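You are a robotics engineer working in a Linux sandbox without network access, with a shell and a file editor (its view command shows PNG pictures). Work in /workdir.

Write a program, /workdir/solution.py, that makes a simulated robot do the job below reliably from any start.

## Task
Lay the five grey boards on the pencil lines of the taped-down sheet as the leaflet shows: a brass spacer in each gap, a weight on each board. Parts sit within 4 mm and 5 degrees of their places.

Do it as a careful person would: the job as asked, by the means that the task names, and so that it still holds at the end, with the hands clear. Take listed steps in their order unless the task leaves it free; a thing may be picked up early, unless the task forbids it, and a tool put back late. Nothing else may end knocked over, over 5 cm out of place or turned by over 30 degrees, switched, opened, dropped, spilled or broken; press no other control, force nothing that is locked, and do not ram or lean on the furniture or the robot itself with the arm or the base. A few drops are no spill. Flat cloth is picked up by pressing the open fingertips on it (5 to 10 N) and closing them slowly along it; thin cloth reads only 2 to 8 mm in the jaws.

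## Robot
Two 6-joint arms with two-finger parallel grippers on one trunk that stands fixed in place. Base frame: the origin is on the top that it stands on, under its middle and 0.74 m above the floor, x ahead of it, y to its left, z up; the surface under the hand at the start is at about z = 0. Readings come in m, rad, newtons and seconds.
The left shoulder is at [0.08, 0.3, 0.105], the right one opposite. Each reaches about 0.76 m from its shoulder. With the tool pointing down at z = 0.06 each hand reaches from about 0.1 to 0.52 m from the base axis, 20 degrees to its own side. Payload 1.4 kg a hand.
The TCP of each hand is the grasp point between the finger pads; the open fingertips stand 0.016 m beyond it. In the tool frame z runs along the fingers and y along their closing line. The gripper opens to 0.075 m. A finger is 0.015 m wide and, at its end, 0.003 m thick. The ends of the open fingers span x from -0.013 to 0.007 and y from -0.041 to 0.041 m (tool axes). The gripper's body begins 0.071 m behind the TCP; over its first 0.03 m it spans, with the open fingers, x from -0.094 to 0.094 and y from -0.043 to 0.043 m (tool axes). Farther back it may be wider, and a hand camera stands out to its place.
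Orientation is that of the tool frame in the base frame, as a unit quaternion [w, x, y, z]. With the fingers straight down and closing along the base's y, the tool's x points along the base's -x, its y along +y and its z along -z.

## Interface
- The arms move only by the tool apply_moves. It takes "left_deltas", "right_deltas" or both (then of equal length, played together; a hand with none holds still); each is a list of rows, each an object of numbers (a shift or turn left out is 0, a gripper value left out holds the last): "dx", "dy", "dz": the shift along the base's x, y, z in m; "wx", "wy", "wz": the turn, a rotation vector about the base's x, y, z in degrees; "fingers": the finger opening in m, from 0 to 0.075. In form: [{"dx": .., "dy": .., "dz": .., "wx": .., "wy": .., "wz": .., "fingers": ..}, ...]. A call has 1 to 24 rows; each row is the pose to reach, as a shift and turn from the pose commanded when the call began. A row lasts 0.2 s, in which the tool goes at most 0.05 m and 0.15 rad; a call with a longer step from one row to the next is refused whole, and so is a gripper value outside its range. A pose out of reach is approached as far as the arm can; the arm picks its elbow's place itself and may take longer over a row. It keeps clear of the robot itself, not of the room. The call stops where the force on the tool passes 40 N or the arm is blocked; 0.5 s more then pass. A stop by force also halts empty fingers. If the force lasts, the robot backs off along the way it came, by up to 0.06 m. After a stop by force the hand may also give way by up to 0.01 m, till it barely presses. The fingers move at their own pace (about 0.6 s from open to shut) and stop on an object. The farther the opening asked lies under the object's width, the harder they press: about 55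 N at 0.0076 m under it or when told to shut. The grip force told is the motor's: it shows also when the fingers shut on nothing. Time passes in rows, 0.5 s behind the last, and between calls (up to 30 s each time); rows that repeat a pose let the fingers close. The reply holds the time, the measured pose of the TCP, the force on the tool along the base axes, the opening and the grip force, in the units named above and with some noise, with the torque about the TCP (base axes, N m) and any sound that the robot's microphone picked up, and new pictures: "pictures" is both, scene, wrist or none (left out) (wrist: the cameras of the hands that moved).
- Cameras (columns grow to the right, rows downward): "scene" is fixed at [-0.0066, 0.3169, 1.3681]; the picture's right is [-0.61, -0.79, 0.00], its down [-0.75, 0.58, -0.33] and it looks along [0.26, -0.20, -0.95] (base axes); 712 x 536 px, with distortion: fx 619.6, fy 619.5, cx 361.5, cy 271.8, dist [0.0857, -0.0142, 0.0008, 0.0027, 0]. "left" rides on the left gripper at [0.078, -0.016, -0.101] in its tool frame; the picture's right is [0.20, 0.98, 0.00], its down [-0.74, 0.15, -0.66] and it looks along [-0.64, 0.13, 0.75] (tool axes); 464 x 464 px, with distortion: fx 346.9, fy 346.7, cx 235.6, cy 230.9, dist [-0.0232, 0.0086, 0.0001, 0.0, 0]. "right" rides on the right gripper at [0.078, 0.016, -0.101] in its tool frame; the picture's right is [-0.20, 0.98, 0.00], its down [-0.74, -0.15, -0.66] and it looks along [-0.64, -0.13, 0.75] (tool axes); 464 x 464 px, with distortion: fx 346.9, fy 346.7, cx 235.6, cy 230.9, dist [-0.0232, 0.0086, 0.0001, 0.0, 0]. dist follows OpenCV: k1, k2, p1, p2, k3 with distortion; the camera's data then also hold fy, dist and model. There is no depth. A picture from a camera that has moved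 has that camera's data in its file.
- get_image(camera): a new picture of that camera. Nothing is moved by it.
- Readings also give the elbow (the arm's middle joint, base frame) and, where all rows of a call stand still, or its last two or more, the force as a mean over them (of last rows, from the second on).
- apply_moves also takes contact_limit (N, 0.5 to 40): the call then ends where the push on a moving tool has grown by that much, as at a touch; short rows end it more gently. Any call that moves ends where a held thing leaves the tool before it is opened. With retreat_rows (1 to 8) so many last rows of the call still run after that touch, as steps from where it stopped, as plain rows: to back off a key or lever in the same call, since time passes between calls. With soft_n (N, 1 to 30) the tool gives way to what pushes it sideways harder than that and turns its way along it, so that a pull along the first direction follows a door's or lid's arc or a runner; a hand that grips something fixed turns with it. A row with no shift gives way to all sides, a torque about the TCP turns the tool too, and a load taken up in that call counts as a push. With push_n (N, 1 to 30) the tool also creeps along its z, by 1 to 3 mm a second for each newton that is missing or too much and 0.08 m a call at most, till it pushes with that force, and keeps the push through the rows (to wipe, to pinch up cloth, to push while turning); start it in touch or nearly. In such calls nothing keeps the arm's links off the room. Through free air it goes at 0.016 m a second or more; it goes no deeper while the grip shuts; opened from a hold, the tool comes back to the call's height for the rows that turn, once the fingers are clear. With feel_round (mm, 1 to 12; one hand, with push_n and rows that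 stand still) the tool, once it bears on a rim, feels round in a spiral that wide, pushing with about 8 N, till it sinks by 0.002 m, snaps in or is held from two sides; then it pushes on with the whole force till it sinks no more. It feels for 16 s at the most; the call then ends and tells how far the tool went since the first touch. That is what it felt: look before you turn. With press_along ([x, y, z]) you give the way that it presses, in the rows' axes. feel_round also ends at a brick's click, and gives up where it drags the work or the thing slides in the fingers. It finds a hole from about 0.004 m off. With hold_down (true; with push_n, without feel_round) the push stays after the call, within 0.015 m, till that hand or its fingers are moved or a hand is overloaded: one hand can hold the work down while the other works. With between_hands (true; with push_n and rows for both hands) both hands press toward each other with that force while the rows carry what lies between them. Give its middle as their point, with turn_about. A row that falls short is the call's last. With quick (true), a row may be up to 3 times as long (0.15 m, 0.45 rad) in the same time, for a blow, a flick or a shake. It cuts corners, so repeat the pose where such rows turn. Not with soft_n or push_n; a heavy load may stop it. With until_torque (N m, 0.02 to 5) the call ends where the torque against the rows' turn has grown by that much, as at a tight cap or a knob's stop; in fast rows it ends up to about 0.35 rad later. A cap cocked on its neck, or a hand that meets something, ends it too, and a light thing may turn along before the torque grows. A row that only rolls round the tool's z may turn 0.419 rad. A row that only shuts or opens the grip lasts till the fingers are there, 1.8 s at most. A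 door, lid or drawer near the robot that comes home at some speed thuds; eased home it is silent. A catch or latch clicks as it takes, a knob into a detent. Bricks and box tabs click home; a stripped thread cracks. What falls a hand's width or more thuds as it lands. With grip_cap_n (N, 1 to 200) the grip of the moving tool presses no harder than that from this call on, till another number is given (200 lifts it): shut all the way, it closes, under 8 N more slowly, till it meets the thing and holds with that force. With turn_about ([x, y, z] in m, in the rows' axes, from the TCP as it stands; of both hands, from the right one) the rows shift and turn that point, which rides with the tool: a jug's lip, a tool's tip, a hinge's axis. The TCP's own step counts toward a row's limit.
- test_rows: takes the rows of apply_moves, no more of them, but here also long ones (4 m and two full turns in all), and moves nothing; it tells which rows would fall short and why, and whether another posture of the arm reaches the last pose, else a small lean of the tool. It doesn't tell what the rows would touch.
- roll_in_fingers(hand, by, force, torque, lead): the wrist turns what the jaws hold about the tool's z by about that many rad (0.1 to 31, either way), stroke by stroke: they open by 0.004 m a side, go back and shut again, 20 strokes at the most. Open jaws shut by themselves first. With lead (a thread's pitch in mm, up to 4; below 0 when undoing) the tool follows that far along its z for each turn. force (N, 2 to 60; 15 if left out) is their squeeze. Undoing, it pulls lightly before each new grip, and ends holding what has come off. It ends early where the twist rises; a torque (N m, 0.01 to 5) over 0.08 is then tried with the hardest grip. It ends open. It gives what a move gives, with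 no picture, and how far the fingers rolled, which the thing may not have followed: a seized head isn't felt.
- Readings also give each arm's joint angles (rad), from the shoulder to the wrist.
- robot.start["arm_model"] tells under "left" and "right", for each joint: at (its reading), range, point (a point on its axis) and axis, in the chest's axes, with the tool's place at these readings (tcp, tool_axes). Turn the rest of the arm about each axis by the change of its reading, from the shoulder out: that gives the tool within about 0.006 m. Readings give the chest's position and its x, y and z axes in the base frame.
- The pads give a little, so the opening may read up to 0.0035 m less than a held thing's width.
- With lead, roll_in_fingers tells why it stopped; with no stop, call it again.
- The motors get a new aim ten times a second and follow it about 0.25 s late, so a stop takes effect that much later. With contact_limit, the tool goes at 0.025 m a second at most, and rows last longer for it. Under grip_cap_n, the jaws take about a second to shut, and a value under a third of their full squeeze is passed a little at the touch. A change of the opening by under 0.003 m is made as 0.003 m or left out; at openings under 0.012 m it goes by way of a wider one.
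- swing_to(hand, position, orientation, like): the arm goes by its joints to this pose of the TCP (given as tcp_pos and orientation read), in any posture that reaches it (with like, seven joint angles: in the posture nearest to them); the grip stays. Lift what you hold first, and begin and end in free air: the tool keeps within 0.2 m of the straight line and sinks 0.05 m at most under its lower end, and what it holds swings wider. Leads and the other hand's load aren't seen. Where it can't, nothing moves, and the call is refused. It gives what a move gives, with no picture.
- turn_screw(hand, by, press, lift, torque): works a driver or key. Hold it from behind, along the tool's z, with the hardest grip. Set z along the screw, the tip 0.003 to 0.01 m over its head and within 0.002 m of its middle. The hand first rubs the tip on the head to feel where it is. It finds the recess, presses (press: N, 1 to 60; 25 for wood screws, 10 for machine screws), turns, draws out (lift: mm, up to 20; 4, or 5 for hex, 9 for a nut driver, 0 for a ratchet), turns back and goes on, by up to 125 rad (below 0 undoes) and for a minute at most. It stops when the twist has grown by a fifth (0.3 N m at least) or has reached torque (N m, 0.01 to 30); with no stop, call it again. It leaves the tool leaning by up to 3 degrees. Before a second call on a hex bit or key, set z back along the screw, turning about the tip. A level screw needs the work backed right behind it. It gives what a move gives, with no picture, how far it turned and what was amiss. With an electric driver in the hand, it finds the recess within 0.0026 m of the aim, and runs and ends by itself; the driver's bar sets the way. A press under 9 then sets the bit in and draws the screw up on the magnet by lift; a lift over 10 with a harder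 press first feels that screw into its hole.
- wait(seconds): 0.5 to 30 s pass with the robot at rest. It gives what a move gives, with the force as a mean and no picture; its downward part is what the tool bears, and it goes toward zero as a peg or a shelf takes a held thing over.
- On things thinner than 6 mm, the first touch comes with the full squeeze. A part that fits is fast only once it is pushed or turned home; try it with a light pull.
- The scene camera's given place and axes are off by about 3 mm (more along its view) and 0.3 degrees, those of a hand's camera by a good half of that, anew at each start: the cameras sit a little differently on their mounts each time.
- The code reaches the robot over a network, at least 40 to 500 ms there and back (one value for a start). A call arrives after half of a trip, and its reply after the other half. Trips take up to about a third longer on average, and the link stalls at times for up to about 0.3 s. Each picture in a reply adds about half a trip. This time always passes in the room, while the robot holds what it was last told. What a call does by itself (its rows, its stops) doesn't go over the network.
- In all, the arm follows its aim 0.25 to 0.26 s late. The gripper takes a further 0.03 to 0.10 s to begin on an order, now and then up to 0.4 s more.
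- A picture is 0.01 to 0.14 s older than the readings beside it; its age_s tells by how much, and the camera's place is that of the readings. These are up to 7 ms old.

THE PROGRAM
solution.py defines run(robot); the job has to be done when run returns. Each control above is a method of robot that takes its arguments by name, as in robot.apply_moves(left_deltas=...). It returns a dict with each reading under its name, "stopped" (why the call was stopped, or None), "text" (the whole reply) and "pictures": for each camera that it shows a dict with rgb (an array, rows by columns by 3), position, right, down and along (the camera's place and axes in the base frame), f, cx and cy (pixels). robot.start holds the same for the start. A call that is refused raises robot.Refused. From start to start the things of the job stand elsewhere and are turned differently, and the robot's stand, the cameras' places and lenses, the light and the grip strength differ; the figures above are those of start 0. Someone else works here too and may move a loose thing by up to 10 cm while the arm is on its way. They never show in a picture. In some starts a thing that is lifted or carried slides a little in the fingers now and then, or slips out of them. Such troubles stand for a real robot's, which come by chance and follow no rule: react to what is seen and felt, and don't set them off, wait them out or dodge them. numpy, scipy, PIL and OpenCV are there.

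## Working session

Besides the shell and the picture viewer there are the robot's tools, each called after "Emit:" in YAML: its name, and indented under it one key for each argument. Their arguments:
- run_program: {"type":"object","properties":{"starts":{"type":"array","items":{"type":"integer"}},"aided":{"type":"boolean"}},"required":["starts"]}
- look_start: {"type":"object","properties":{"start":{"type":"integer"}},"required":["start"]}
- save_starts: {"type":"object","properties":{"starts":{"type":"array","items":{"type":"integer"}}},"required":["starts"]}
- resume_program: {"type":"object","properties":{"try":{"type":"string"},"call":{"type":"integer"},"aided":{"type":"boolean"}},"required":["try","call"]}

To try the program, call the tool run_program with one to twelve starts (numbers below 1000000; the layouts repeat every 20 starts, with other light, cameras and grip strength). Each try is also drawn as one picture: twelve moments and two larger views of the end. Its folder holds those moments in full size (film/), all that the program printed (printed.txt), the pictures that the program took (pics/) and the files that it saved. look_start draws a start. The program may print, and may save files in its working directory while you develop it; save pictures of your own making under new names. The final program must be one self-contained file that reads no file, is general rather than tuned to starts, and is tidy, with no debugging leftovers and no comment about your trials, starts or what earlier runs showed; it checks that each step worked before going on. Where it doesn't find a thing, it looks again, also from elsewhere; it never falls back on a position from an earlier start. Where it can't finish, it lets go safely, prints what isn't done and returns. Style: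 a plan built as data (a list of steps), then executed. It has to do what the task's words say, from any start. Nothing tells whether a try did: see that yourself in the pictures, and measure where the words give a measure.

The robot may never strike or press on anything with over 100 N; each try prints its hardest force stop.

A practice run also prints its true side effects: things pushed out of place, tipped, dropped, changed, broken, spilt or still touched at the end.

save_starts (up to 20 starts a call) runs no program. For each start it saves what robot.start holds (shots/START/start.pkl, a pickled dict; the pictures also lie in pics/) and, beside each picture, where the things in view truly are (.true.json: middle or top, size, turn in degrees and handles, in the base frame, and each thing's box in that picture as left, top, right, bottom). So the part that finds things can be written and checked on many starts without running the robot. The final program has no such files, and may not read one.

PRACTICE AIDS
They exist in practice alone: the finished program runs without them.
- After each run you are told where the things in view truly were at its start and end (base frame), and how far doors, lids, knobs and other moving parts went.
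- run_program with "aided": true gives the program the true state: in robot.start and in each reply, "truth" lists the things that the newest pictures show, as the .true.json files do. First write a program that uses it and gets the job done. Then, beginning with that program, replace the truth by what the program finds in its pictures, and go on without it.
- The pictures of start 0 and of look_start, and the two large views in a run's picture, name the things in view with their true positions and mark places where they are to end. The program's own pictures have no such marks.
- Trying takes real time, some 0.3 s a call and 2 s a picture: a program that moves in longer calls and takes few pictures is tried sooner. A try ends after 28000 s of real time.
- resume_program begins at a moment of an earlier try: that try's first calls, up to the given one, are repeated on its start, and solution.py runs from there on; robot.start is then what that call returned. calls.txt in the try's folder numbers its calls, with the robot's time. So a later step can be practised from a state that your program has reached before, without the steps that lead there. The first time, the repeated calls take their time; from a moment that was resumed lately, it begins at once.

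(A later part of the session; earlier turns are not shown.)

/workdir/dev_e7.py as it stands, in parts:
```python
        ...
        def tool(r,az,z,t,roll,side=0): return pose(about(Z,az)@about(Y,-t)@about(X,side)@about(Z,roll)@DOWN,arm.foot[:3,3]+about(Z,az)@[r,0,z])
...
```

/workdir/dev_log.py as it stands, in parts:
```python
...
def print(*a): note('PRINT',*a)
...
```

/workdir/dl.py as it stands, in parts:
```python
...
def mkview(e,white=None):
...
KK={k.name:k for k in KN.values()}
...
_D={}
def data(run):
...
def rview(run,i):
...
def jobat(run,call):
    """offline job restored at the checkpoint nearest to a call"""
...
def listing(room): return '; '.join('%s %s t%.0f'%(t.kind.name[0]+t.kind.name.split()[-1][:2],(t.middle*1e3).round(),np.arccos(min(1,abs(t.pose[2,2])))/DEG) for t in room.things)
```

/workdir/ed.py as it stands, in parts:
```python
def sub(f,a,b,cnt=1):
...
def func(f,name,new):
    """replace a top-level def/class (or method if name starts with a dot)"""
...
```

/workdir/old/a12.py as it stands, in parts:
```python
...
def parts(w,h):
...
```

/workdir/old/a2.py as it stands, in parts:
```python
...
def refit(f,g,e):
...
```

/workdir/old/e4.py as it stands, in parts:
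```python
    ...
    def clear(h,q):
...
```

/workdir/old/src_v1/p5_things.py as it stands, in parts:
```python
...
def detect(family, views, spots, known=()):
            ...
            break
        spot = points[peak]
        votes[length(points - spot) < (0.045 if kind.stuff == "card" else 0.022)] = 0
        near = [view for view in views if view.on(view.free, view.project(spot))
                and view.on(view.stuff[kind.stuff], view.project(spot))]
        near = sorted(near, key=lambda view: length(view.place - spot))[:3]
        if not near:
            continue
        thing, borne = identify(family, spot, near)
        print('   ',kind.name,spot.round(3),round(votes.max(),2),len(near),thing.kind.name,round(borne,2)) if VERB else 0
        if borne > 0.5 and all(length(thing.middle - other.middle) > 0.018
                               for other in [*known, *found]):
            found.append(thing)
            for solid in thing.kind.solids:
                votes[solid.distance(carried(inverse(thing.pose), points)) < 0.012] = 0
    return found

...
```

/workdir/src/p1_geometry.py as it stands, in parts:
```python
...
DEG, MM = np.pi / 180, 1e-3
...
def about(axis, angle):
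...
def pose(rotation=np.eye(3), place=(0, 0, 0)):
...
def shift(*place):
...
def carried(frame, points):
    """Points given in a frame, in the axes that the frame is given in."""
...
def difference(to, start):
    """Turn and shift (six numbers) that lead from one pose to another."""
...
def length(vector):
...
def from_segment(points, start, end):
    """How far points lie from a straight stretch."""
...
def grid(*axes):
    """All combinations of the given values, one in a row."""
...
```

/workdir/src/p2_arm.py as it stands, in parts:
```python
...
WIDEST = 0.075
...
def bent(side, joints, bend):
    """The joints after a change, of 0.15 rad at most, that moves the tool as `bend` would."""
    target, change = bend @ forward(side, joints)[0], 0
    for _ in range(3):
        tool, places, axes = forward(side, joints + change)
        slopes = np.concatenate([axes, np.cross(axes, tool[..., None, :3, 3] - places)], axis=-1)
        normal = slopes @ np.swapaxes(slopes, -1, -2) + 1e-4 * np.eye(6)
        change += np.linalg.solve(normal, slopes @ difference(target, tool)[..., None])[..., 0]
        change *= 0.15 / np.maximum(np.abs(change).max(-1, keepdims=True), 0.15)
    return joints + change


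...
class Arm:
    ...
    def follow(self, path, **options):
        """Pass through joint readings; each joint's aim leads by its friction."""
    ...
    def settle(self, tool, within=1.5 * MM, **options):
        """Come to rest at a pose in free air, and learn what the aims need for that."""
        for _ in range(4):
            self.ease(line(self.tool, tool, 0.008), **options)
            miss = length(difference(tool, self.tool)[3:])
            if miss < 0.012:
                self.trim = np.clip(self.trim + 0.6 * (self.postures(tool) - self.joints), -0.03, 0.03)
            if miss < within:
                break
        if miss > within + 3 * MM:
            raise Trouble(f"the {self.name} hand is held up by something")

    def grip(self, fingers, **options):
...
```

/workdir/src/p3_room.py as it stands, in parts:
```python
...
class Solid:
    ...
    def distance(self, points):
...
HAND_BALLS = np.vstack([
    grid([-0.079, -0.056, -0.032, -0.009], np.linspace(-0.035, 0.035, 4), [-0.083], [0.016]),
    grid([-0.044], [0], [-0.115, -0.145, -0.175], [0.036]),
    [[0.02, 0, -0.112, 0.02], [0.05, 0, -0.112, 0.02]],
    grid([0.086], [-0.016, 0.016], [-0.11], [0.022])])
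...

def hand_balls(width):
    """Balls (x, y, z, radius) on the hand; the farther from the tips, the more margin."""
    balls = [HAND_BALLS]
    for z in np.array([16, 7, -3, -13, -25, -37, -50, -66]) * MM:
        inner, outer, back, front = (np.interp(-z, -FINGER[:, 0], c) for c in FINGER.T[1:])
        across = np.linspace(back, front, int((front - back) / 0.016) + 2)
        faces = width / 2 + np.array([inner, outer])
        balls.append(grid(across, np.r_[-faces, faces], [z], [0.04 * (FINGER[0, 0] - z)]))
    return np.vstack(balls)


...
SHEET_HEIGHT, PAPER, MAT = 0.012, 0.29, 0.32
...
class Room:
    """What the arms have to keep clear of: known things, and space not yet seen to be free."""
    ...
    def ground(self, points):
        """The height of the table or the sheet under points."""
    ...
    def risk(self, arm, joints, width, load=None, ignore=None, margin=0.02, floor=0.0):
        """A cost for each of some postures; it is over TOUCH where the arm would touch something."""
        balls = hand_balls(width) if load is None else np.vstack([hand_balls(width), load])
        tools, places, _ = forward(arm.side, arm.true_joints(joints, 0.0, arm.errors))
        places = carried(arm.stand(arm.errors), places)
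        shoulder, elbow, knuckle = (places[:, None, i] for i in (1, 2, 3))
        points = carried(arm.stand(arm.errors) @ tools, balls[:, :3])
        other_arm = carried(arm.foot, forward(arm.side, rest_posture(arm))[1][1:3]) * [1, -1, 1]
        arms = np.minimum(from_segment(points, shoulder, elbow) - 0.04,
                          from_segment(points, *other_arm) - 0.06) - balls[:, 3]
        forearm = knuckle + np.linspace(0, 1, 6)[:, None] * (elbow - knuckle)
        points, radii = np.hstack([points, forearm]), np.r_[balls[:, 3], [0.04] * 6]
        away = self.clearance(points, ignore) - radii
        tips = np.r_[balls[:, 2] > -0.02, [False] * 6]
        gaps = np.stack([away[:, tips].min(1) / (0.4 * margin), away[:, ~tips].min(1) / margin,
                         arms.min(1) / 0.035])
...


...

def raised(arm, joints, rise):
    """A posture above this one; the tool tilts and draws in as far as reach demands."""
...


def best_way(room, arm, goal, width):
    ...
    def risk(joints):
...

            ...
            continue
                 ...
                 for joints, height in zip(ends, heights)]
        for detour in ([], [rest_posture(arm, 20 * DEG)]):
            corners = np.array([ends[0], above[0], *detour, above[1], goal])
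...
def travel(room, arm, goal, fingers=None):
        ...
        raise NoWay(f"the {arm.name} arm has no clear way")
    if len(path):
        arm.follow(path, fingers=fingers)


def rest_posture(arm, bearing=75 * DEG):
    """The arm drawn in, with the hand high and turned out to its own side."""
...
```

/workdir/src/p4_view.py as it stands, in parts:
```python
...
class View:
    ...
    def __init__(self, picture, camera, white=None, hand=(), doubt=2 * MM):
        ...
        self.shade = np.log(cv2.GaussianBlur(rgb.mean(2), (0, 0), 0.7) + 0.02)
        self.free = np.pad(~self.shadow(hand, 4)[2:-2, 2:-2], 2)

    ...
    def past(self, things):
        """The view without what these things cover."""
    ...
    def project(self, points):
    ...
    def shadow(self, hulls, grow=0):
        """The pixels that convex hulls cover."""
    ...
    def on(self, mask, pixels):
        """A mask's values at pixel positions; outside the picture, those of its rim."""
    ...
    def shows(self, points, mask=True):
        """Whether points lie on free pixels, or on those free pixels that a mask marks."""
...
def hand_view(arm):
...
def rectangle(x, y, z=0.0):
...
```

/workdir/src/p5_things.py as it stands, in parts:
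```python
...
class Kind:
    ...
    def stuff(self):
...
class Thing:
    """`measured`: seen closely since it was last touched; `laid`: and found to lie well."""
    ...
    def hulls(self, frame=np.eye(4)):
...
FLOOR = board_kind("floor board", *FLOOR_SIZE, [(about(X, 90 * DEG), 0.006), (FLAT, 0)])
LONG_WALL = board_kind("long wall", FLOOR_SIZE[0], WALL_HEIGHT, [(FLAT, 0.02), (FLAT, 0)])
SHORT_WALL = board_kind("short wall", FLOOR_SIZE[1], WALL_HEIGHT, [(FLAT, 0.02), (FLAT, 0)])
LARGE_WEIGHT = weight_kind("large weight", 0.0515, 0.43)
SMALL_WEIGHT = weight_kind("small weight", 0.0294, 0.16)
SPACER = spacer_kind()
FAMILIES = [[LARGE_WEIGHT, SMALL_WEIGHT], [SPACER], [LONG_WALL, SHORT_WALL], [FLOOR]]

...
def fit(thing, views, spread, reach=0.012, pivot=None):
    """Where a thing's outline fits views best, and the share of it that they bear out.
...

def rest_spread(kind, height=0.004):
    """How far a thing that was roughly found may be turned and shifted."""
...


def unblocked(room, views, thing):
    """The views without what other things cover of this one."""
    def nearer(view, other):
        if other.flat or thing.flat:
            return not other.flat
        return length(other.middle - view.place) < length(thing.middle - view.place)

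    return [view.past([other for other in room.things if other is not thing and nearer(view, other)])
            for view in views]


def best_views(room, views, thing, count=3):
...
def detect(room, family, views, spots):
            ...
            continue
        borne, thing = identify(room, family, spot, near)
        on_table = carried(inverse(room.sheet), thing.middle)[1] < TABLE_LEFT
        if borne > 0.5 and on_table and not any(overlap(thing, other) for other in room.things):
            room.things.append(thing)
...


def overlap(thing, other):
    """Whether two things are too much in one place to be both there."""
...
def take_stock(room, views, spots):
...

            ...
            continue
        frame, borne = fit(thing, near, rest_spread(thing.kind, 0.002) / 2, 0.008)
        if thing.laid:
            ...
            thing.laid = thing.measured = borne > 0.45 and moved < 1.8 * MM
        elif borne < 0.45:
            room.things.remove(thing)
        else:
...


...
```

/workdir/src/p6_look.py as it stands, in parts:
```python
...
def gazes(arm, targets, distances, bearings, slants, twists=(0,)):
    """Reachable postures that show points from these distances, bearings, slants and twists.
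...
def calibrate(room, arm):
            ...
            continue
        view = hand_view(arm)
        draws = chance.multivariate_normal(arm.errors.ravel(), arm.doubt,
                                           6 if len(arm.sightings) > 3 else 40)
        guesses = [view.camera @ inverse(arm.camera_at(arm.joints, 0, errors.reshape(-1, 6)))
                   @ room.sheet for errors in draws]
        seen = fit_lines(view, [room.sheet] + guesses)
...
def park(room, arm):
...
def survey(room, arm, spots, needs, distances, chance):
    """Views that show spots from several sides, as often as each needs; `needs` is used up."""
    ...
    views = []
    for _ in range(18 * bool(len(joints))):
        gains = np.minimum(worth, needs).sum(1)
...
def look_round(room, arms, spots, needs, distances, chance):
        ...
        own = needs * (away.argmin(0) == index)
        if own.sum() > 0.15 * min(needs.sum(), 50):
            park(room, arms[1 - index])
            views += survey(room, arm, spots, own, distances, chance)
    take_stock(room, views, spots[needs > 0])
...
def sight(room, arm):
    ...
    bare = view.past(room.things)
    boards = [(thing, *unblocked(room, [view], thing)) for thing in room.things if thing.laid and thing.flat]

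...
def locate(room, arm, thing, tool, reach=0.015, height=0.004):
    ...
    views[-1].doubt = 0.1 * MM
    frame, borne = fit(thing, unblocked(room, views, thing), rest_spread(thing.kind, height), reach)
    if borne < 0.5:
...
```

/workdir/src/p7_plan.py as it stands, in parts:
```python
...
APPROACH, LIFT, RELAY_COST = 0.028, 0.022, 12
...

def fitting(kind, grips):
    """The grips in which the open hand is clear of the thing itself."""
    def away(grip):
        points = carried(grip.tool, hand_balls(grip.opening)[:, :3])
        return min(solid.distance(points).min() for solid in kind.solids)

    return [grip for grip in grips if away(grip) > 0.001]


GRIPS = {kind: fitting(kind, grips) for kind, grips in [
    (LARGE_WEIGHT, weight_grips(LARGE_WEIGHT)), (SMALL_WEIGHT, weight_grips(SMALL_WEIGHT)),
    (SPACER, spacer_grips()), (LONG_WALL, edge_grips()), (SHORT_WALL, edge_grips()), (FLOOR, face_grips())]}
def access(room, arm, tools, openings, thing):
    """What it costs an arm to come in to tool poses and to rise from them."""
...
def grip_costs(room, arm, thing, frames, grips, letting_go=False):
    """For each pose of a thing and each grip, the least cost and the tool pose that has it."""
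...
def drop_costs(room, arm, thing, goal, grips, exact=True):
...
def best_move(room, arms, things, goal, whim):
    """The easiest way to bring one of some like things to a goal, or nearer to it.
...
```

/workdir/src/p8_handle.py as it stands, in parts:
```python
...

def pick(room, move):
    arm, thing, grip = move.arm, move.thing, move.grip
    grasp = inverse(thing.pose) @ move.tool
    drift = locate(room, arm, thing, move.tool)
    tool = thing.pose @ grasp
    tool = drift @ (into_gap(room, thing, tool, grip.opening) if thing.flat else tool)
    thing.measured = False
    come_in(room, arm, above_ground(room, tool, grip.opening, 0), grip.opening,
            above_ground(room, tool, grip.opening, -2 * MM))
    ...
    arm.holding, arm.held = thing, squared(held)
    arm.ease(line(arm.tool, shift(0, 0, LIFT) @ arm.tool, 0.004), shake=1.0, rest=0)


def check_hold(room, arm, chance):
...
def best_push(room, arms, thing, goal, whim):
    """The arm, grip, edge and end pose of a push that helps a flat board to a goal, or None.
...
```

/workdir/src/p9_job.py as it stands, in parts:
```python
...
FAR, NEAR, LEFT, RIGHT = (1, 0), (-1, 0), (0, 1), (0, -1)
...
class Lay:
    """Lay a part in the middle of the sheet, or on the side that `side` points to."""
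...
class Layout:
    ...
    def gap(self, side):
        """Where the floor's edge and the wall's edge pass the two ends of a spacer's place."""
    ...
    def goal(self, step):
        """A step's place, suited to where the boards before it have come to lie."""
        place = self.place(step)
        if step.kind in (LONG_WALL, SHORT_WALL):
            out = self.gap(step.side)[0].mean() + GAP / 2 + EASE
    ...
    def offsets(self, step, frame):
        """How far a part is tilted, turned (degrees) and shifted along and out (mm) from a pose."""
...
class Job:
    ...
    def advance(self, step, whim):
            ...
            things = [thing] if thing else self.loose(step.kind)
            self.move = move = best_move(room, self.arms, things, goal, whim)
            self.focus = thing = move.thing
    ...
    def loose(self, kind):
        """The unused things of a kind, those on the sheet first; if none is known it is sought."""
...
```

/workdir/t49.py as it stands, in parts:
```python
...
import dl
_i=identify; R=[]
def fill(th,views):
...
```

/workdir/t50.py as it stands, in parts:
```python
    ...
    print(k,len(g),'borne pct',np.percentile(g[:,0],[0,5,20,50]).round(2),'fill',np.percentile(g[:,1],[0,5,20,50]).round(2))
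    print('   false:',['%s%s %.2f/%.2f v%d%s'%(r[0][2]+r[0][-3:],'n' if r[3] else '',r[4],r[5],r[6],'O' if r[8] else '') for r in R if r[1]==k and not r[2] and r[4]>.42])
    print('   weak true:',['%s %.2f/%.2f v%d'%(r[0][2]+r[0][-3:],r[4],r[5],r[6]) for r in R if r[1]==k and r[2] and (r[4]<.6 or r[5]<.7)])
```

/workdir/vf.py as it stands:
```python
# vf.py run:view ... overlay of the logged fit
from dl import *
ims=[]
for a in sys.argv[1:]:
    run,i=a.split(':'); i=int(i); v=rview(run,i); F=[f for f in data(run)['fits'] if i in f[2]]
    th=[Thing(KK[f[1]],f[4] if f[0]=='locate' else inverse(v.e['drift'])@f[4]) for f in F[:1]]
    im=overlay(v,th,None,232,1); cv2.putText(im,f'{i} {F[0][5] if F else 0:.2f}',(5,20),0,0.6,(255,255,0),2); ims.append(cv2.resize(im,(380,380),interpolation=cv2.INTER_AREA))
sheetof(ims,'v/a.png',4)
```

```bash
cd /workdir && for r in $(grep -l "left the tool" runs/019_*/events.txt); do n=$(grep "left the tool" $r | head -1 | awk '{print $1}'); run=$(echo $r | cut -d/ -f2); echo $run; python ev.py $run $((n-22)) $((n+90)) 30 | cut -c1-300; done; for s in 104 105 107 111 113 116 118; do python ev.py 019_start$s | grep -o '![^!]*' | cut -c1-60 | tr '\n' ' '; tail -1 runs/019_start$s/events.txt; done
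```

```text
019_start105
 p108(.24,1mm,3°) p109(.21,2mm,2°) put l110(.84,4mm,1°) => 0.95 [3.7 -0.6 0.2] [0.8 -0.4 0.6]
370 spR: Lc5t43w12 l112(.85,1mm,1°) w11.2 <381 STOP stopped in row 4 (left ha> !the left arm stopped short (stopped in row 4 (left hand): the held thi stock13 l119(.77,0mm,1°) l121(.93,2mm,5°) l123(.89,0mm,0°) l125(.89,2mm,0°) stock14
418 spN: Rc7t43w12 l130(.75,3mm,1°) w11.1 <429 STOP stopped in row 5 (right h> !the right arm stopped short (stopped in row 5 (right hand): the held t stock14
438 spN: Lc4t9w12 l136(.90,2mm,1°) w11.4 p138(.82,1mm,1°) p139(.75,0mm,0°) put l140(.92,2mm,2°) => 0.26 [-1.0 -1.2 -1.2] [1.5 1.3 -0.2]
463 REVIEW stock14 flagged
471 smweF: Lc2t30w18
!PRINT All steps are done. END 159 views   552   1162 END 159 views
!the left arm stopped short (stopped in row 4 (left hand): t !the right arm stopped short (stopped in row 5 (right hand): !the left arm stopped short (stopped in row 6 (left hand): t !PRINT All steps are done. END 212 views   684   1496 END 212 views
!no way was found to move a short wall stock13 l95(.84,1mm,1 !PRINT All steps are done. END 195 views   634   1247 END 195 views
!PRINT All steps are done. END 165 views   562   1235 END 165 views
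!the right arm cannot reach there stock14 !the right fingers met something stock14 !the right arm cannot reach there p149(.67,2mm,4°) p150(.75, !PRINT All steps are done. END 220 views   722   1468 END 220 views
!the spacer is not where it was thought to be stock14 !the spacer is not where it was thought to be stock14 !the right hand is held up by something p137(.75,1mm,0°) p13 !PRINT All steps are done. END 170 views   572   1282 END 170 views
!PRINT All steps are done. END 208 views   695   1688 END 208 views
```

```bash
cd /workdir && for s in 107 113 116; do python ev.py 019_start$s | grep '!' | grep -v "All steps" | cut -c1-420; done;  python ev.py 019_start105 340 440 | cut -c1-300; for s in 104 105 107 111 113 116 118; do python ev.py 019_start$s | grep -c push; done
```

```text
287 shwaN: !no way was found to move a short wall stock13 l95(.84,1mm,1°)
431 spN: Rc25t47w12 l132(.61,3mm,4°) !the right arm cannot reach there stock14
457 spN: Rc27t48w12 l140(.62,1mm,2°) !the right fingers met something stock14
479 spN: Rc29t48w12 l147(.64,4mm,4°) !the right arm cannot reach there p149(.67,2mm,4°) p150(.75,1mm,1°) put stock14 l155(.90,1mm,1°)
350 spR: Rc7t10w12 l108(.35,1mm,4°) !the spacer is not where it was thought to be stock14
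386 spN: Rc17t19w26 l119(.48,2mm,2°) !the spacer is not where it was thought to be stock14
433 smweF: Rc2t30w18 l134(.91,2mm,1°) w16.9 p136(.70,1mm,1°) !the right hand is held up by something p137(.75,1mm,0°) p138(.72,1mm,1°) put stock14 l144(.77,1mm,4°)
 put l104(.90,1mm,1°) => 0.16 [0.3 0.5 0.7] [0.7 0.8 -0.3]
346 spR: Lc30t48w12 l106(.63,4mm,3°) w11.4 p108(.24,1mm,3°) p109(.21,2mm,2°) put l110(.84,4mm,1°) => 0.95 [3.7 -0.6 0.2] [0.8 -0.4 0.6]
370 spR: Lc5t43w12 l112(.85,1mm,1°) w11.2 <381 STOP stopped in row 4 (left hand): the held thing left the tool; the commanded pose is now the measured one st> !the left arm stopped short (stopped in row 4 (left hand): the held thi stock13 l119(.77,0mm,1°) l121(.93,2mm,5°) l123(.89,0mm,0°) l125(.89,2
418 spN: Rc7t43w12 l130(.75,3mm,1°) w11.1 <429 STOP stopped in row 5 (right hand): the held thing left the tool; the commanded pose is now the measured one s> !the right arm stopped short (stopped in row 5 (right hand): the held t stock14
438 spN: Lc4t9w12
2
2
8
5
4
2
6
```

```bash
cd /workdir && python vf.py 019_start116:108 019_start116:109 019_start116:119 019_start116:120 019_start105:106 019_start105:108 019_start113:132 019_start113:133; cat > t55.py <<'E'
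from dl import *
d=data('019_start116')
for e in d['ease']:
    if 433<e[-1]<460: print(e[-1],e[1],e[3],e[4],'aim',(e[5][:3,3]*1e3).round(),'off',(difference(e[6],e[5])[3:]*1e3).round(1),'q',np.degrees(e[7]).round(),(e[10]*1e3).round())
E
python t55.py
```

```text
439 pick 1.8 8 aim [ 371. -137.   58.] off [-0.9  1.2  1.6] q [ 33.   3. 119.  31. 105.  22.] [-1. -3. -1. -0. -2. -3.]
440 pick 1.3 4 aim [ 378. -137.   46.] off [0.  0.4 2.5] q [ 32.   5. 119.  28. 104.  21.] [-4. -1.  1. -3. -4. -4.]
442 pick 1.0 0 aim [ 378. -137.   71.] off [-1.4 -2.1 -3.7] q [ 32.   3. 115.  33. 104.  21.] [-4. -1.  1. -3. -4. -4.]
445 put 1.8 8 aim [376. 104.  72.] off [ 0.3 -2.7  0.1] q [ 55.  39.  66.  46. 102.  19.] [-4. -1.  1. -3. -4. -4.]
446 put 1.8 8 aim [376. 104.  72.] off [ 0.9 -1.1  1.6] q [ 55.  39.  66.  46. 102.  19.] [ -1.  -1.   3. -10.  -3.  -3.]
447 put 1.8 8 aim [376. 104.  72.] off [0.6 0.  3.3] q [ 55.  39.  66.  46. 102.  19.] [  0.  -2.   9. -17.  -1.  -2.]
448 put 1.8 8 aim [376. 104.  72.] off [-1.6 -1.  -4.2] q [ 55.  39.  66.  46. 102.  19.] [  0.  -1.  16. -22.  -2.  -3.]
452 put 1.8 8 aim [376. 104.  72.] off [-0.1  1.2 -0.1] q [ 55.  38.  67.  46. 102.  19.] [  0.  -2.   8. -19.  -0.  -2.]
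454 put 1.3 5 aim [376. 104.  61.] off [-0.  -0.4  0.6] q [ 55.  38.  70.  42. 103.  19.] [ -0.  -1.   6. -15.   0.  -3.]
```

View /workdir/v/a.png

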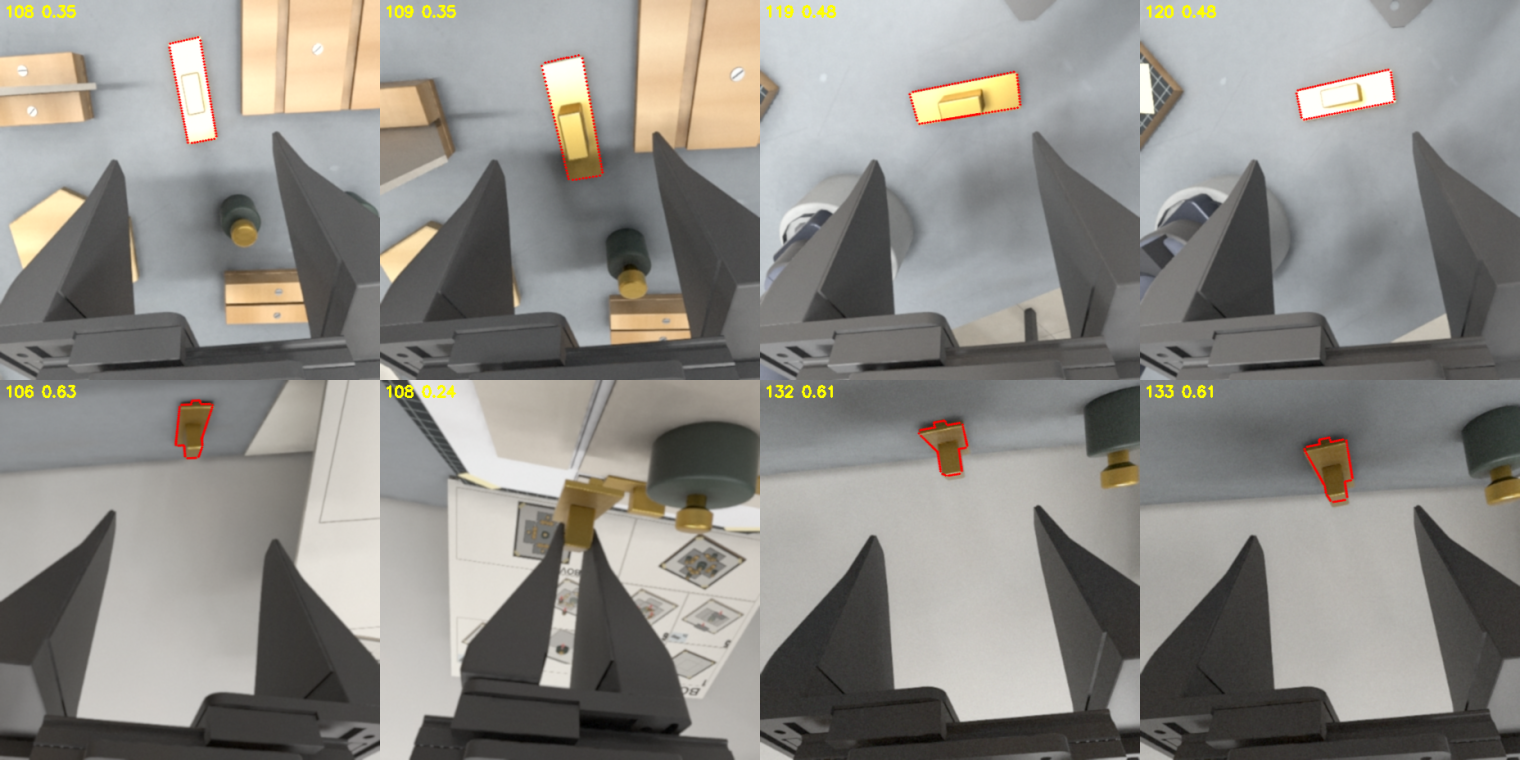

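```bash
cd /workdir && cat > t55.py <<'E'
from dl import *
import dl
for r in sorted(glob.glob('runs/01[89]_*')):
    d=data(r[5:])
    if d['sheet'] is None: continue
    S=[]
    for e in d['views'][1:120:3]:
        if e['name']=='scene': continue
        v=mkview(e); P=carried(d['sheet'],grid(*[np.linspace(-.14,.14,40)]*2,[0])); s=v.shows(P)
        if s.sum()>100: S.append((v.on(v.picture['rgb'].min(2),v.project(P[s]))>=250).mean())
    print(r[7]+r[-3:],d['left']['white'].round(),d['right']['white'].round(),'%.2f %.2f'%(np.mean(S),np.max(S)),end=' | '); dl._D.clear()
v=rview('019_start116',108); print(v.picture['rgb'][110,225:250:2].tolist())
v=rview('019_start116',119); print(v.picture['rgb'][125,200:320:8].tolist())
E
python t55.py
```

```text
8104 [177. 181. 192.] [219. 234. 245.] 0.00 0.00 | 8105 [235. 224. 214.] [207. 196. 190.] 0.00 0.00 | 8106 [248. 250. 248.] [244. 237. 226.] 0.15 0.68 | 8107 [184. 181. 186.] [203. 198. 198.] 0.00 0.00 | 8108 [202. 196. 195.] [195. 198. 206.] 0.00 0.00 | 8109 [224. 225. 236.] [230. 232. 233.] 0.02 0.25 | 8111 [219. 220. 218.] [241. 236. 230.] 0.00 0.00 | 8113 [220. 228. 231.] [237. 229. 222.] 0.00 0.00 | 8116 [196. 193. 197.] [226. 229. 236.] 0.09 0.90 | 8117 [223. 216. 215.] [210. 206. 209.] 0.00 0.00 | 8118 [173. 172. 179.] [255. 255. 255.] 0.31 0.92 | 9102 [190. 206. 217.] [182. 190. 199.] 0.00 0.00 | 9104 [177. 181. 192.] [219. 234. 245.] 0.00 0.00 | 9105 [237. 227. 216.] [213. 203. 196.] 0.00 0.00 | 9106 [250. 252. 250.] [245. 238. 227.] 0.08 0.81 | 9107 [184. 182. 186.] [204. 198. 199.] 0.00 0.00 | 9108 [207. 201. 199.] [190. 193. 201.] 0.00 0.00 | 9109 [224. 225. 236.] [231. 232. 233.] 0.00 0.02 | 9111 [225. 226. 224.] [241. 236. 230.] 0.00 0.00 | 9113 [220. 228. 230.] [236. 229. 222.] 0.00 0.00 | 9116 [200. 197. 201.]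 [222. 225. 232.] 0.10 0.76 | 9117 [225. 218. 218.] [207. 203. 206.] 0.00 0.00 | 9118 [173. 173. 179.] [255. 255. 255.] 0.16 0.92 | [[255, 254, 230], [255, 254, 252], [255, 255, 255], [255, 255, 255], [255, 255, 255], [255, 255, 255], [255, 255, 255], [255, 255, 255], [254, 253, 254], [255, 255, 246], [205, 190, 145], [255, 255, 212], [254, 254, 239]]
[[255, 255, 178], [255, 255, 174], [255, 253, 155], [251, 229, 139], [255, 254, 156], [254, 251, 125], [253, 244, 118], [255, 239, 114], [254, 230, 110], [72, 53, 15], [194, 159, 71], [249, 205, 97], [246, 202, 96], [235, 194, 91], [227, 188, 87]]
```

```bash
cd /workdir && cp -r src old/src_0103c && cat > e7.py <<'E'
from ed import *
# dense check of grips
func('p7','fitting','''def fitting(kind, grips):
    """The grips in which the open hand is clear of the thing itself."""
    def away(grip):
        points = carried(grip.tool, hand_balls(grip.opening, np.arange(16, -66, -1))[:, :3])
        return min(solid.distance(points).min() for solid in kind.solids)

    return [grip for grip in grips if away(grip) > 0.002]
''')
sub('p3','''def hand_balls(width):
    """Balls (x, y, z, radius) on the hand; the farther from the tips, the more margin."""
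    balls = [HAND_BALLS]
    for z in np.array([16, 7, -3, -13, -25, -37, -50, -66]) * MM:''','''def hand_balls(width, stations=(16, 7, -3, -13, -25, -37, -50, -66)):
    """Balls (x, y, z, radius) on the hand; the farther from the tips, the more margin."""
    balls = [HAND_BALLS]
    for z in np.array(stations) * MM:''')
# trim
sub('p2','''        if miss > within + 3 * MM:
            raise''','''        if miss > within + 4 * MM:
            self.trim = np.zeros(6)
            raise''')
sub('p3','''    if len(path):
        arm.follow(path, fingers=fingers)''','''    if len(path):
        arm.trim = arm.trim / 2
        arm.follow(path, fingers=fingers)''')
# other arm, tucked detour
sub('p3','''        forearm = knuckle + np.linspace(0, 1, 6)[:, None] * (elbow - knuckle)
''','''        forearm = knuckle + np.linspace(0, 1, 6)[:, None] * (elbow - knuckle)
        arms = np.hstack([arms, from_segment(forearm, *other_arm) - 0.122])
''')
sub('p3','''        for detour in ([], [rest_posture(arm, 20 * DEG)]):''','''        for detour in ([], [rest_posture(arm, 20 * DEG)], [[end[0], *TUCKED] for end in ends]):''')
sub('p3','''def raised(arm, joints, rise):''','''TUCKED = np.array([-26, 111, 85, 90, 0]) * DEG  # drawn in like this, an arm swings past the post


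def raised(arm, joints, rise):''')
# glare
sub('p4','''        self.free = np.pad(''','''        self.glare = picture["rgb"][..., :2].min(2) > 248
        self.free = np.pad(''')
sub('p6','''    view = hand_view(arm)
    if not room.ground(arm.tool[:3, 3]) and''','''    view = hand_view(arm)
    paper = view.shadow([carried(room.sheet, rectangle(PAPER, PAPER))], 3)
    paper &= ~view.shadow([thing.hulls()[0] for thing in room.things if thing.flat], -3)
    view.stuff["brass"] |= view.glare & ~paper
    if not room.ground(arm.tool[:3, 3]) and''')
func('p5','unblocked','''def unblocked(room, views, thing):
    """The views without what covers a thing, or would merge with it from behind."""
    def hinders(view, other):
        if other.flat or thing.flat:
            return not other.flat
        nearer = length(other.middle - view.place) < length(thing.middle - view.place)
        return nearer or other.kind.stuff == thing.kind.stuff

    others = [other for other in room.things if other is not thing]
    return [view.past([other for other in others if hinders(view, other)]) for view in views]
''')
# twins
sub('p5','''def rest_spread(kind''','''def refit(thing, views, spread, reach):
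    """Like `fit`, but nothing is borne out of a wall where one of the other length fits better."""
    frame, borne = fit(thing, views, spread, reach)
    if twin := {LONG_WALL: SHORT_WALL, SHORT_WALL: LONG_WALL}.get(thing.kind):
        borne *= fit(Thing(twin, frame), views, spread, 0.014)[1] < borne + 0.04
    return frame, borne


def rest_spread(kind''')
sub('p5','frame, borne = fit(thing, near, rest_spread(thing.kind, 0.002) / 2, 0.008)','frame, borne = refit(thing, near, rest_spread(thing.kind, 0.002) / 2, 0.008)')
sub('p6','frame, borne = fit(thing, unblocked(room, views, thing), rest_spread(thing.kind, height), reach)','frame, borne = refit(thing, unblocked(room, views, thing), rest_spread(thing.kind, height), reach)')
sub('p5','''        if borne > 0.5 and on_table and not any(overlap(thing, other) for other in room.things):''','''        sure = borne > (0.6 if kind.stuff == "card" else 0.52)
        if sure and on_table and not any(overlap(thing, other) for other in room.things):''')
sub('p5','''        elif borne < 0.45:
            room''','''        elif borne < (0.55 if thing.kind.stuff == "card" and not thing.measured else 0.45):
            room''')
E
python e7.py && cat > t56.py <<'E'
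from dl import *
import dl
# twin separation, glare, brass-behind on logged locate / hold fits
for run in sys.argv[1:]:
    d=data(run); out=[]; sp=[]
    for tag,name,idx,p0,p1,b in d['fits']:
        kind=KK[name]
        if tag=='locate' and ('wall' in name or name=='spacer'):
            e=d['views'][idx[-1]]; room=Room(d['sheet'],[]); room.things=[Thing(KK[n],p,l) for n,p,l,h in e['things']]
            th=min((t for t in room.things if t.kind is kind),key=lambda t:length(t.pose[:3,3]-p0[:3,3])); V=[rview(run,i) for i in idx]
            for v in V:
                paper = v.shadow([carried(room.sheet, rectangle(PAPER, PAPER))], 3)&~v.shadow([t.hulls()[0] for t in room.things if t.flat], -3); v.stuff['brass']|=v.glare&~paper; v.doubt=.25*MM if room.ground(th.middle) else .7*MM
            V[-1].doubt=.1*MM; V=unblocked(room,V,th); f,b1=fit(th,V,rest_spread(kind),.015)
            if name=='spacer':
                if abs(b1-b)>.06: sp.append('%d:%.2f>%.2f'%(idx[0],b,b1))
            else: out.append('%.2f/%.2f'%(b1,fit(Thing(SHORT_WALL if kind is LONG_WALL else LONG_WALL,f),V,rest_spread(kind),.014)[1]))
    print(run,' '.join(out).replace('0.','.'),'|',*sp,flush=True); dl._D.clear()
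E
export OMP_NUM_THREADS=1; python t56.py 019_start116 019_start105 019_start117 & python t56.py 019_start118 019_start106 019_start113; wait
```

```text
019_start116 .87/.59 .71/.61 .89/.74 .85/.73 .92/.70 .82/.60 .94/.90 .87/.88 .94/.90 .85/.82 | 108:0.35>0.94 119:0.48>0.92
019_start118 .92/.68 .71/.61 .91/.67 .57/.51 .94/.89 .84/.73 .95/.90 .81/.81 .89/.65 .70/.59 .80/.59 .87/.61 .84/.57 .82/.62 .74/.61 .87/.59 .86/.59 .81/.60 .83/.59 |
019_start105 .87/.61 .64/.57 .85/.81 .83/.62 .94/.88 .73/.62 .91/.69 .84/.83 .79/.57 .83/.61 |
019_start106 .92/.83 .81/.78 .75/.76 .76/.77 .93/.71 .88/.71 .93/.75 .95/.87 .76/.58 .94/.75 .80/.67 .79/.68 .93/.76 .87/.74 .83/.71 .94/.93 .81/.78 |
019_start117 .87/.63 .74/.56 .88/.62 .78/.62 .94/.87 .84/.78 .78/.67 .78/.65 .72/.77 .73/.78 .83/.65 .01/.02 |
019_start113 .82/.55 .72/.61 .90/.67 .78/.65 .94/.86 .79/.61 .94/.74 .88/.82 .82/.56 .89/.62 .85/.81 .78/.77 .77/.74 .72/.75 |
```

```bash
cd /workdir && cat > e8.py <<'E'
from ed import *
func('p5','refit','')
sub('p6','frame, borne = refit(','frame, borne = fit(')
sub('p5','frame, borne = refit(','frame, borne = fit(')
func('p5','identify','''def likest(family, frame, views):
    """The thing of a family that fits best about a pose, and how well; in doubt a wall is short."""
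    fits = [(*fit(Thing(kind, frame), views, rest_spread(kind)), kind) for kind in family]
    frame, borne, kind = max(fits, key=lambda entry: entry[1] - 0.05 * (entry[2] is LONG_WALL))
    return Thing(kind, frame), borne


def identify(room, family, spot, views):
    """The thing of a family that best explains the views near a spot, and how well it does."""
    span = 0.012 if family[0].stuff != "card" else 0.036
    base = spot * [1, 1, 0] + room.ground(spot) * Z
    shifts = pose(place=base + grid(*[np.linspace(-span, span, 7)] * 2, [0]))
    yaws = pose(about(Z, np.arange(0, 360, 15) * DEG))
    tries = []
    for kind in family:
        on_sheet = kind.stuff == "card" and base[2] > 0
        for rank, rest in enumerate(kind.rests[on_sheet:]):
            turns = yaws[:1 if kind.solids[0].round else 12] if rest[2, 2] > 0.999 else yaws
            frames = shifts[:, None] @ turns @ rest
            cores = carried(frames, kind.core)
            shares = sum(view.shows(cores, view.stuff[kind.stuff]).mean(-1) for view in views)
            shares -= length(frames[..., :2, 3] - spot[:2])
            for column in np.argsort(-shares.max(0))[:2]:
                guess = Thing(kind, frames[shares[:, column].argmax(), column])
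                frame, borne = fit(guess, views, rest_spread(kind))
                tries.append((frame, borne - 0.03 * (rank > 0)))
    return likest(family, max(tries, key=lambda entry: entry[1])[0], views)
''')
sub('p5','borne, thing = identify(','thing, borne = identify(')
sub('p5','''        elif borne < (0.55 if thing.kind.stuff == "card" and not thing.measured else 0.45):
            room''','''        elif borne < 0.5 or thing.kind in WALLS and likest(WALLS, frame, near)[0].kind is not thing.kind:
            room''')
sub('p5','''FAMILIES = [[LARGE_WEIGHT, SMALL_WEIGHT], [SPACER], [LONG_WALL, SHORT_WALL], [FLOOR]]''','''WALLS = [LONG_WALL, SHORT_WALL]
FAMILIES = [[LARGE_WEIGHT, SMALL_WEIGHT], [SPACER], WALLS, [FLOOR]]''')
sub('p9','step.kind in (LONG_WALL, SHORT_WALL)','step.kind in WALLS')
E
python e8.py; cat ed.py | head -30; cat > t57.py <<'E'
from dl import *
# best worth per spot with the survey's candidate gazes
job=jobat('019_start106',94); room=job.room; room.things=[]; room.full[:]=False; room.__dict__.pop('depth',None)
chance=np.random.default_rng(0)
for arm in job.arms[:1]:
  for B,S in (((-45,-20,5,30),(18,32,46,58)),((-95,-60,-25,10,45,80),(8,24,40,56))):
    spots=np.array([arm.foot[:3,3]+r*np.array([np.cos(a),np.sin(a),0]) for r in (.08,.11,.14,.18,.25,.4,.6,.7) for a in np.radians([50])])
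    out=[]
    for s in spots:
        joints=gazes(arm,s+chance.normal(0,.015,(6,3))*[1,1,0],(.26,.33),B+chance.uniform(0,15,len(B)),S)
        n=0
        if len(joints):
            ok=(room.risk(arm,joints,WIDEST,margin=.04)<3); n=ok.sum()
        out.append(int(n))
    print(B,S,out)
E
python t57.py
```

```text
def sub(f,a,b,cnt=1):
    import glob
    f=glob.glob(f'/workdir/src/{f}*')[0] if len(f)==2 else f
    s=open(f).read(); assert a in s,(f,a[:60]); open(f,'w').write(s.replace(a,b,cnt))
def func(f,name,new):
    """replace a top-level def/class (or method if name starts with a dot)"""
    import glob,re
    f=glob.glob(f'/workdir/src/{f}*')[0]; s=open(f).read(); ind='    ' if name[0]=='.' else ''
    m=re.search(r'^(%s@.*\n)*%s(def|class) %s\b'%(ind,ind,name.lstrip('.')),s,re.M); assert m,(f,name)
    e=re.search(r'\n\n+(?=%s)'%(r' {0,4}\S' if ind else r'\S'),s[m.end():]); end=m.end()+e.start() if e else len(s.rstrip('\n'))
    if not new.strip(): s=s[:m.start()]+s[end:].lstrip('\n')
    else: s=s[:m.start()]+new.strip('\n')+s[end:]
    open(f,'w').write(s)
(-45, -20, 5, 30) (18, 32, 46, 58) [0, 0, 8, 32, 78, 125, 15, 0]
(-95, -60, -25, 10, 45, 80) (8, 24, 40, 56) [0, 0, 2, 36, 92, 99, 6, 0]
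```

```bash
cd /workdir && cat > e9.py <<'E'
from ed import *
sub('p6','for _ in range(18 * bool(len(joints))):','for _ in range(9 * bool(len(joints))):')
sub('p6','''        if own.sum() > 0.15 * min(needs.sum(), 50):
            park(room, arms[1 - index])
            views += survey(room, arm, spots, own, distances, chance)''','''        for _ in range(3):
            if own.sum() > 0.15 * min(needs.sum(), 50):
                park(room, arms[1 - index])
                views += survey(room, arm, spots, own, distances, chance)''')
sub('p8','''def pick(room, move):
    arm, thing''','''def pick(room, move):
    """Take hold of a thing and lift it; tells False if, seen closely, it needs another grip."""
    arm, thing''')
sub('p8','''    tool = thing.pose @ grasp
    tool = drift''','''    tool = thing.pose @ grasp
    if access(room, arm, tool[None], grip.opening, thing)[0] == np.inf:
        return False
    tool = drift''')
sub('p8','''shift(0, 0, LIFT) @ arm.tool, 0.004), shake=1.0, rest=0)
''','''shift(0, 0, LIFT) @ arm.tool, 0.004), shake=1.0, rest=0)
    return True
''')
sub('p9','''            self.move = move = best_move(room''','''            self.focus = self.chance.choice(things)
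            self.move = move = best_move(room''')
sub('p9','''            pick(room, move)
''','''            if not pick(room, move):
                return
''')
E
python e9.py; cat > t58.py <<'E'
from dl import *
zero=lambda n:np.zeros(n)
job=jobat('019_start109',97); t=time.time()
try: m=best_move(job.room,job.arms,job.loose(FLOOR),job.layout.goal(Lay(FLOOR)),zero); print(m.arm.name,m.cost,time.time()-t)
except Trouble as e: print(e)
job=jobat('019_start108',406); t=time.time()
m=best_move(job.room,job.arms,job.loose(SPACER),job.layout.goal(Lay(SPACER,NEAR)),zero); print(m.arm.name,m.cost,m.final,m.tool[:3,2],m.goal[:3,2],time.time()-t)
job=jobat('019_start107',287); print(listing(job.room)); room=job.room
for th in job.loose(SHORT_WALL):
    for arm in job.arms: print(th.middle,arm.name,grip_costs(room,arm,th,[th.pose],GRIPS[SHORT_WALL])[0].min(),drop_costs(room,arm,th,job.layout.goal(Lay(SHORT_WALL,NEAR)),GRIPS[SHORT_WALL]).min())
E
python t58.py; python ev.py 019_start107 250 340 | cut -c1-300
```

```text
right 24.03897454630946 3.264586925506592
right 86.2086023597416 False [ 0.08  0.   -1.  ] [ 0.68 -0.68 -0.26] 18.27202558517456
swe [359. -87.  12.] t0; swe [351.  17.  12.] t0; lwe [326. 208.  27.] t0; swe [ 374. -149.   12.] t1; swe [ 292. -221.   13.] t0; ssp [172.  36.   6.] t0; ssp [320. -89.   5.] t7; ssp [155. -81.   5.] t1; swa [425. 208.  13.] t0; lwa [327. 294.  13.] t0; swa [231. 208.  13.] t1; lwa [327. 120.  13.] t1; fbo [327. 207.  13.] t0
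 w49.6 p81(.54,0mm,0°) p82(.83,0mm,0°) put l83(.73,1mm,0°) => 0.66 [-0.0 0.5 -0.1] [0.3 0.1 0.2]
266 shwaN: Lc12t10w50 l85(.95,1mm,0°) w49.3 p87(.52,0mm,1°) p88(.64,0mm,0°) put l89(.90,2mm,1°) => 0.32 [-0.3 -1.8 -0.4] [1.4 0.2 -0.0]
287 shwaN: !no way was found to move a short wall stock13 l95(.84,1mm,1°)
302 lowaR: l97(.86,1mm,0°) pushL[-100]t15 l99(.80,2mm,1°) => 0.70 [-1.6 0.1 -0.1] [0.3 -0.4 0.2] l101(.87,1mm,1°)
323 shwaN: l103(.83,1mm,1°) pushL[-100]t15 l105(.79,2mm,1°) => 0.48 [-1.3 -2.0 -0.3] [0.3 -0.5 0.4]
339 shwaN:Traceback (most recent call last):
  File "/workdir/src/p2_arm.py", line 216, in send
    reply = self.robot.apply_moves(**{self.name + "_deltas": deltas}, **options)
            ^^^^^^^^^^^^^^^^^^^^^^
AttributeError: 'FakeRobot' object has no attribute 'apply_moves'

During handling of the above exception, another exception occurred:

Traceback (most recent call last):
  File "/workdir/t58.py", line 9, in <module>
    for th in job.loose(SHORT_WALL):
              ~~~~~~~~~^^^^^^^^^^^^
  File "/workdir/src/p9_job.py", line 249, in loose
    search(self.room, self.arms, [kind], thoroughness, self.chance)
    ~~~~~~^^^^^^^^^^^^^^^^^^^^^^^^^^^^^^^^^^^^^^^^^^^^^^^^^^^^^^^^^
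  File "/workdir/src/p6_look.py", line 104, in search
    park(room, arm)
    ~~~~^^^^^^^^^^^
  File "/workdir/src/p6_look.py", line 55, in park
    travel(room, arm, rest_posture(arm), WIDEST)
    ~~~~~~^^^^^^^^^^^^^^^^^^^^^^^^^^^^^^^^^^^^^^
  File "/workdir/src/p3_room.py", line 212, in travel
    arm.follow(path, fingers=fingers)
    ~~~~~~~~~~^^^^^^^^^^^^^^^^^^^^^^^
  File "/workdir/src/p2_arm.py", line 233, in follow
    self.send(path + leads + self.sag(path), **options)
    ~~~~~~~~~^^^^^^^^^^^^^^^^^^^^^^^^^^^^^^^^^^^^^^^^^^
  File "/workdir/src/p2_arm.py", line 217, in send
    except self.robot.Refused as refusal:
           ^^^^^^^^^^^^^^^^^^
AttributeError: 'FakeRobot' object has no attribute 'Refused'
```

```bash
cd /workdir && cat > t58.py <<'E'
from dl import *
zero=lambda n:np.zeros(n)
job=jobat('019_start107',287); room=job.room; step=Lay(SHORT_WALL,NEAR); th=job.layout.parts[step]; goal=job.layout.goal(step)
print(job.layout.offsets(step,goal),job.layout.gap(NEAR)*1e3, best_push(room,job.arms,th,goal,zero))
for arm in job.arms: print(th.middle,arm.name,np.sort(grip_costs(room,arm,th,[th.pose],GRIPS[SHORT_WALL])[0].ravel())[:4],np.sort(drop_costs(room,arm,th,goal,GRIPS[SHORT_WALL]))[:4])
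try: m=best_move(room,job.arms,[th],goal,zero); print(m.arm.name,m.cost)
except Trouble as e: print(e)
E
python t58.py
```

```text
(np.float64(1.3799369153004126), np.float64(0.03388768662242817), np.float64(0.289301595594732), np.float64(1.8371010229543405)) [[-3.96 -4.46]
 [ 1.8   1.76]] None
[0.23 0.21 0.01] left [inf inf inf inf] [11.26 11.26 11.29 11.29]
[0.23 0.21 0.01] right [inf inf inf inf] [11.17 11.26 11.34 11.7 ]
no way was found to move a short wall
```

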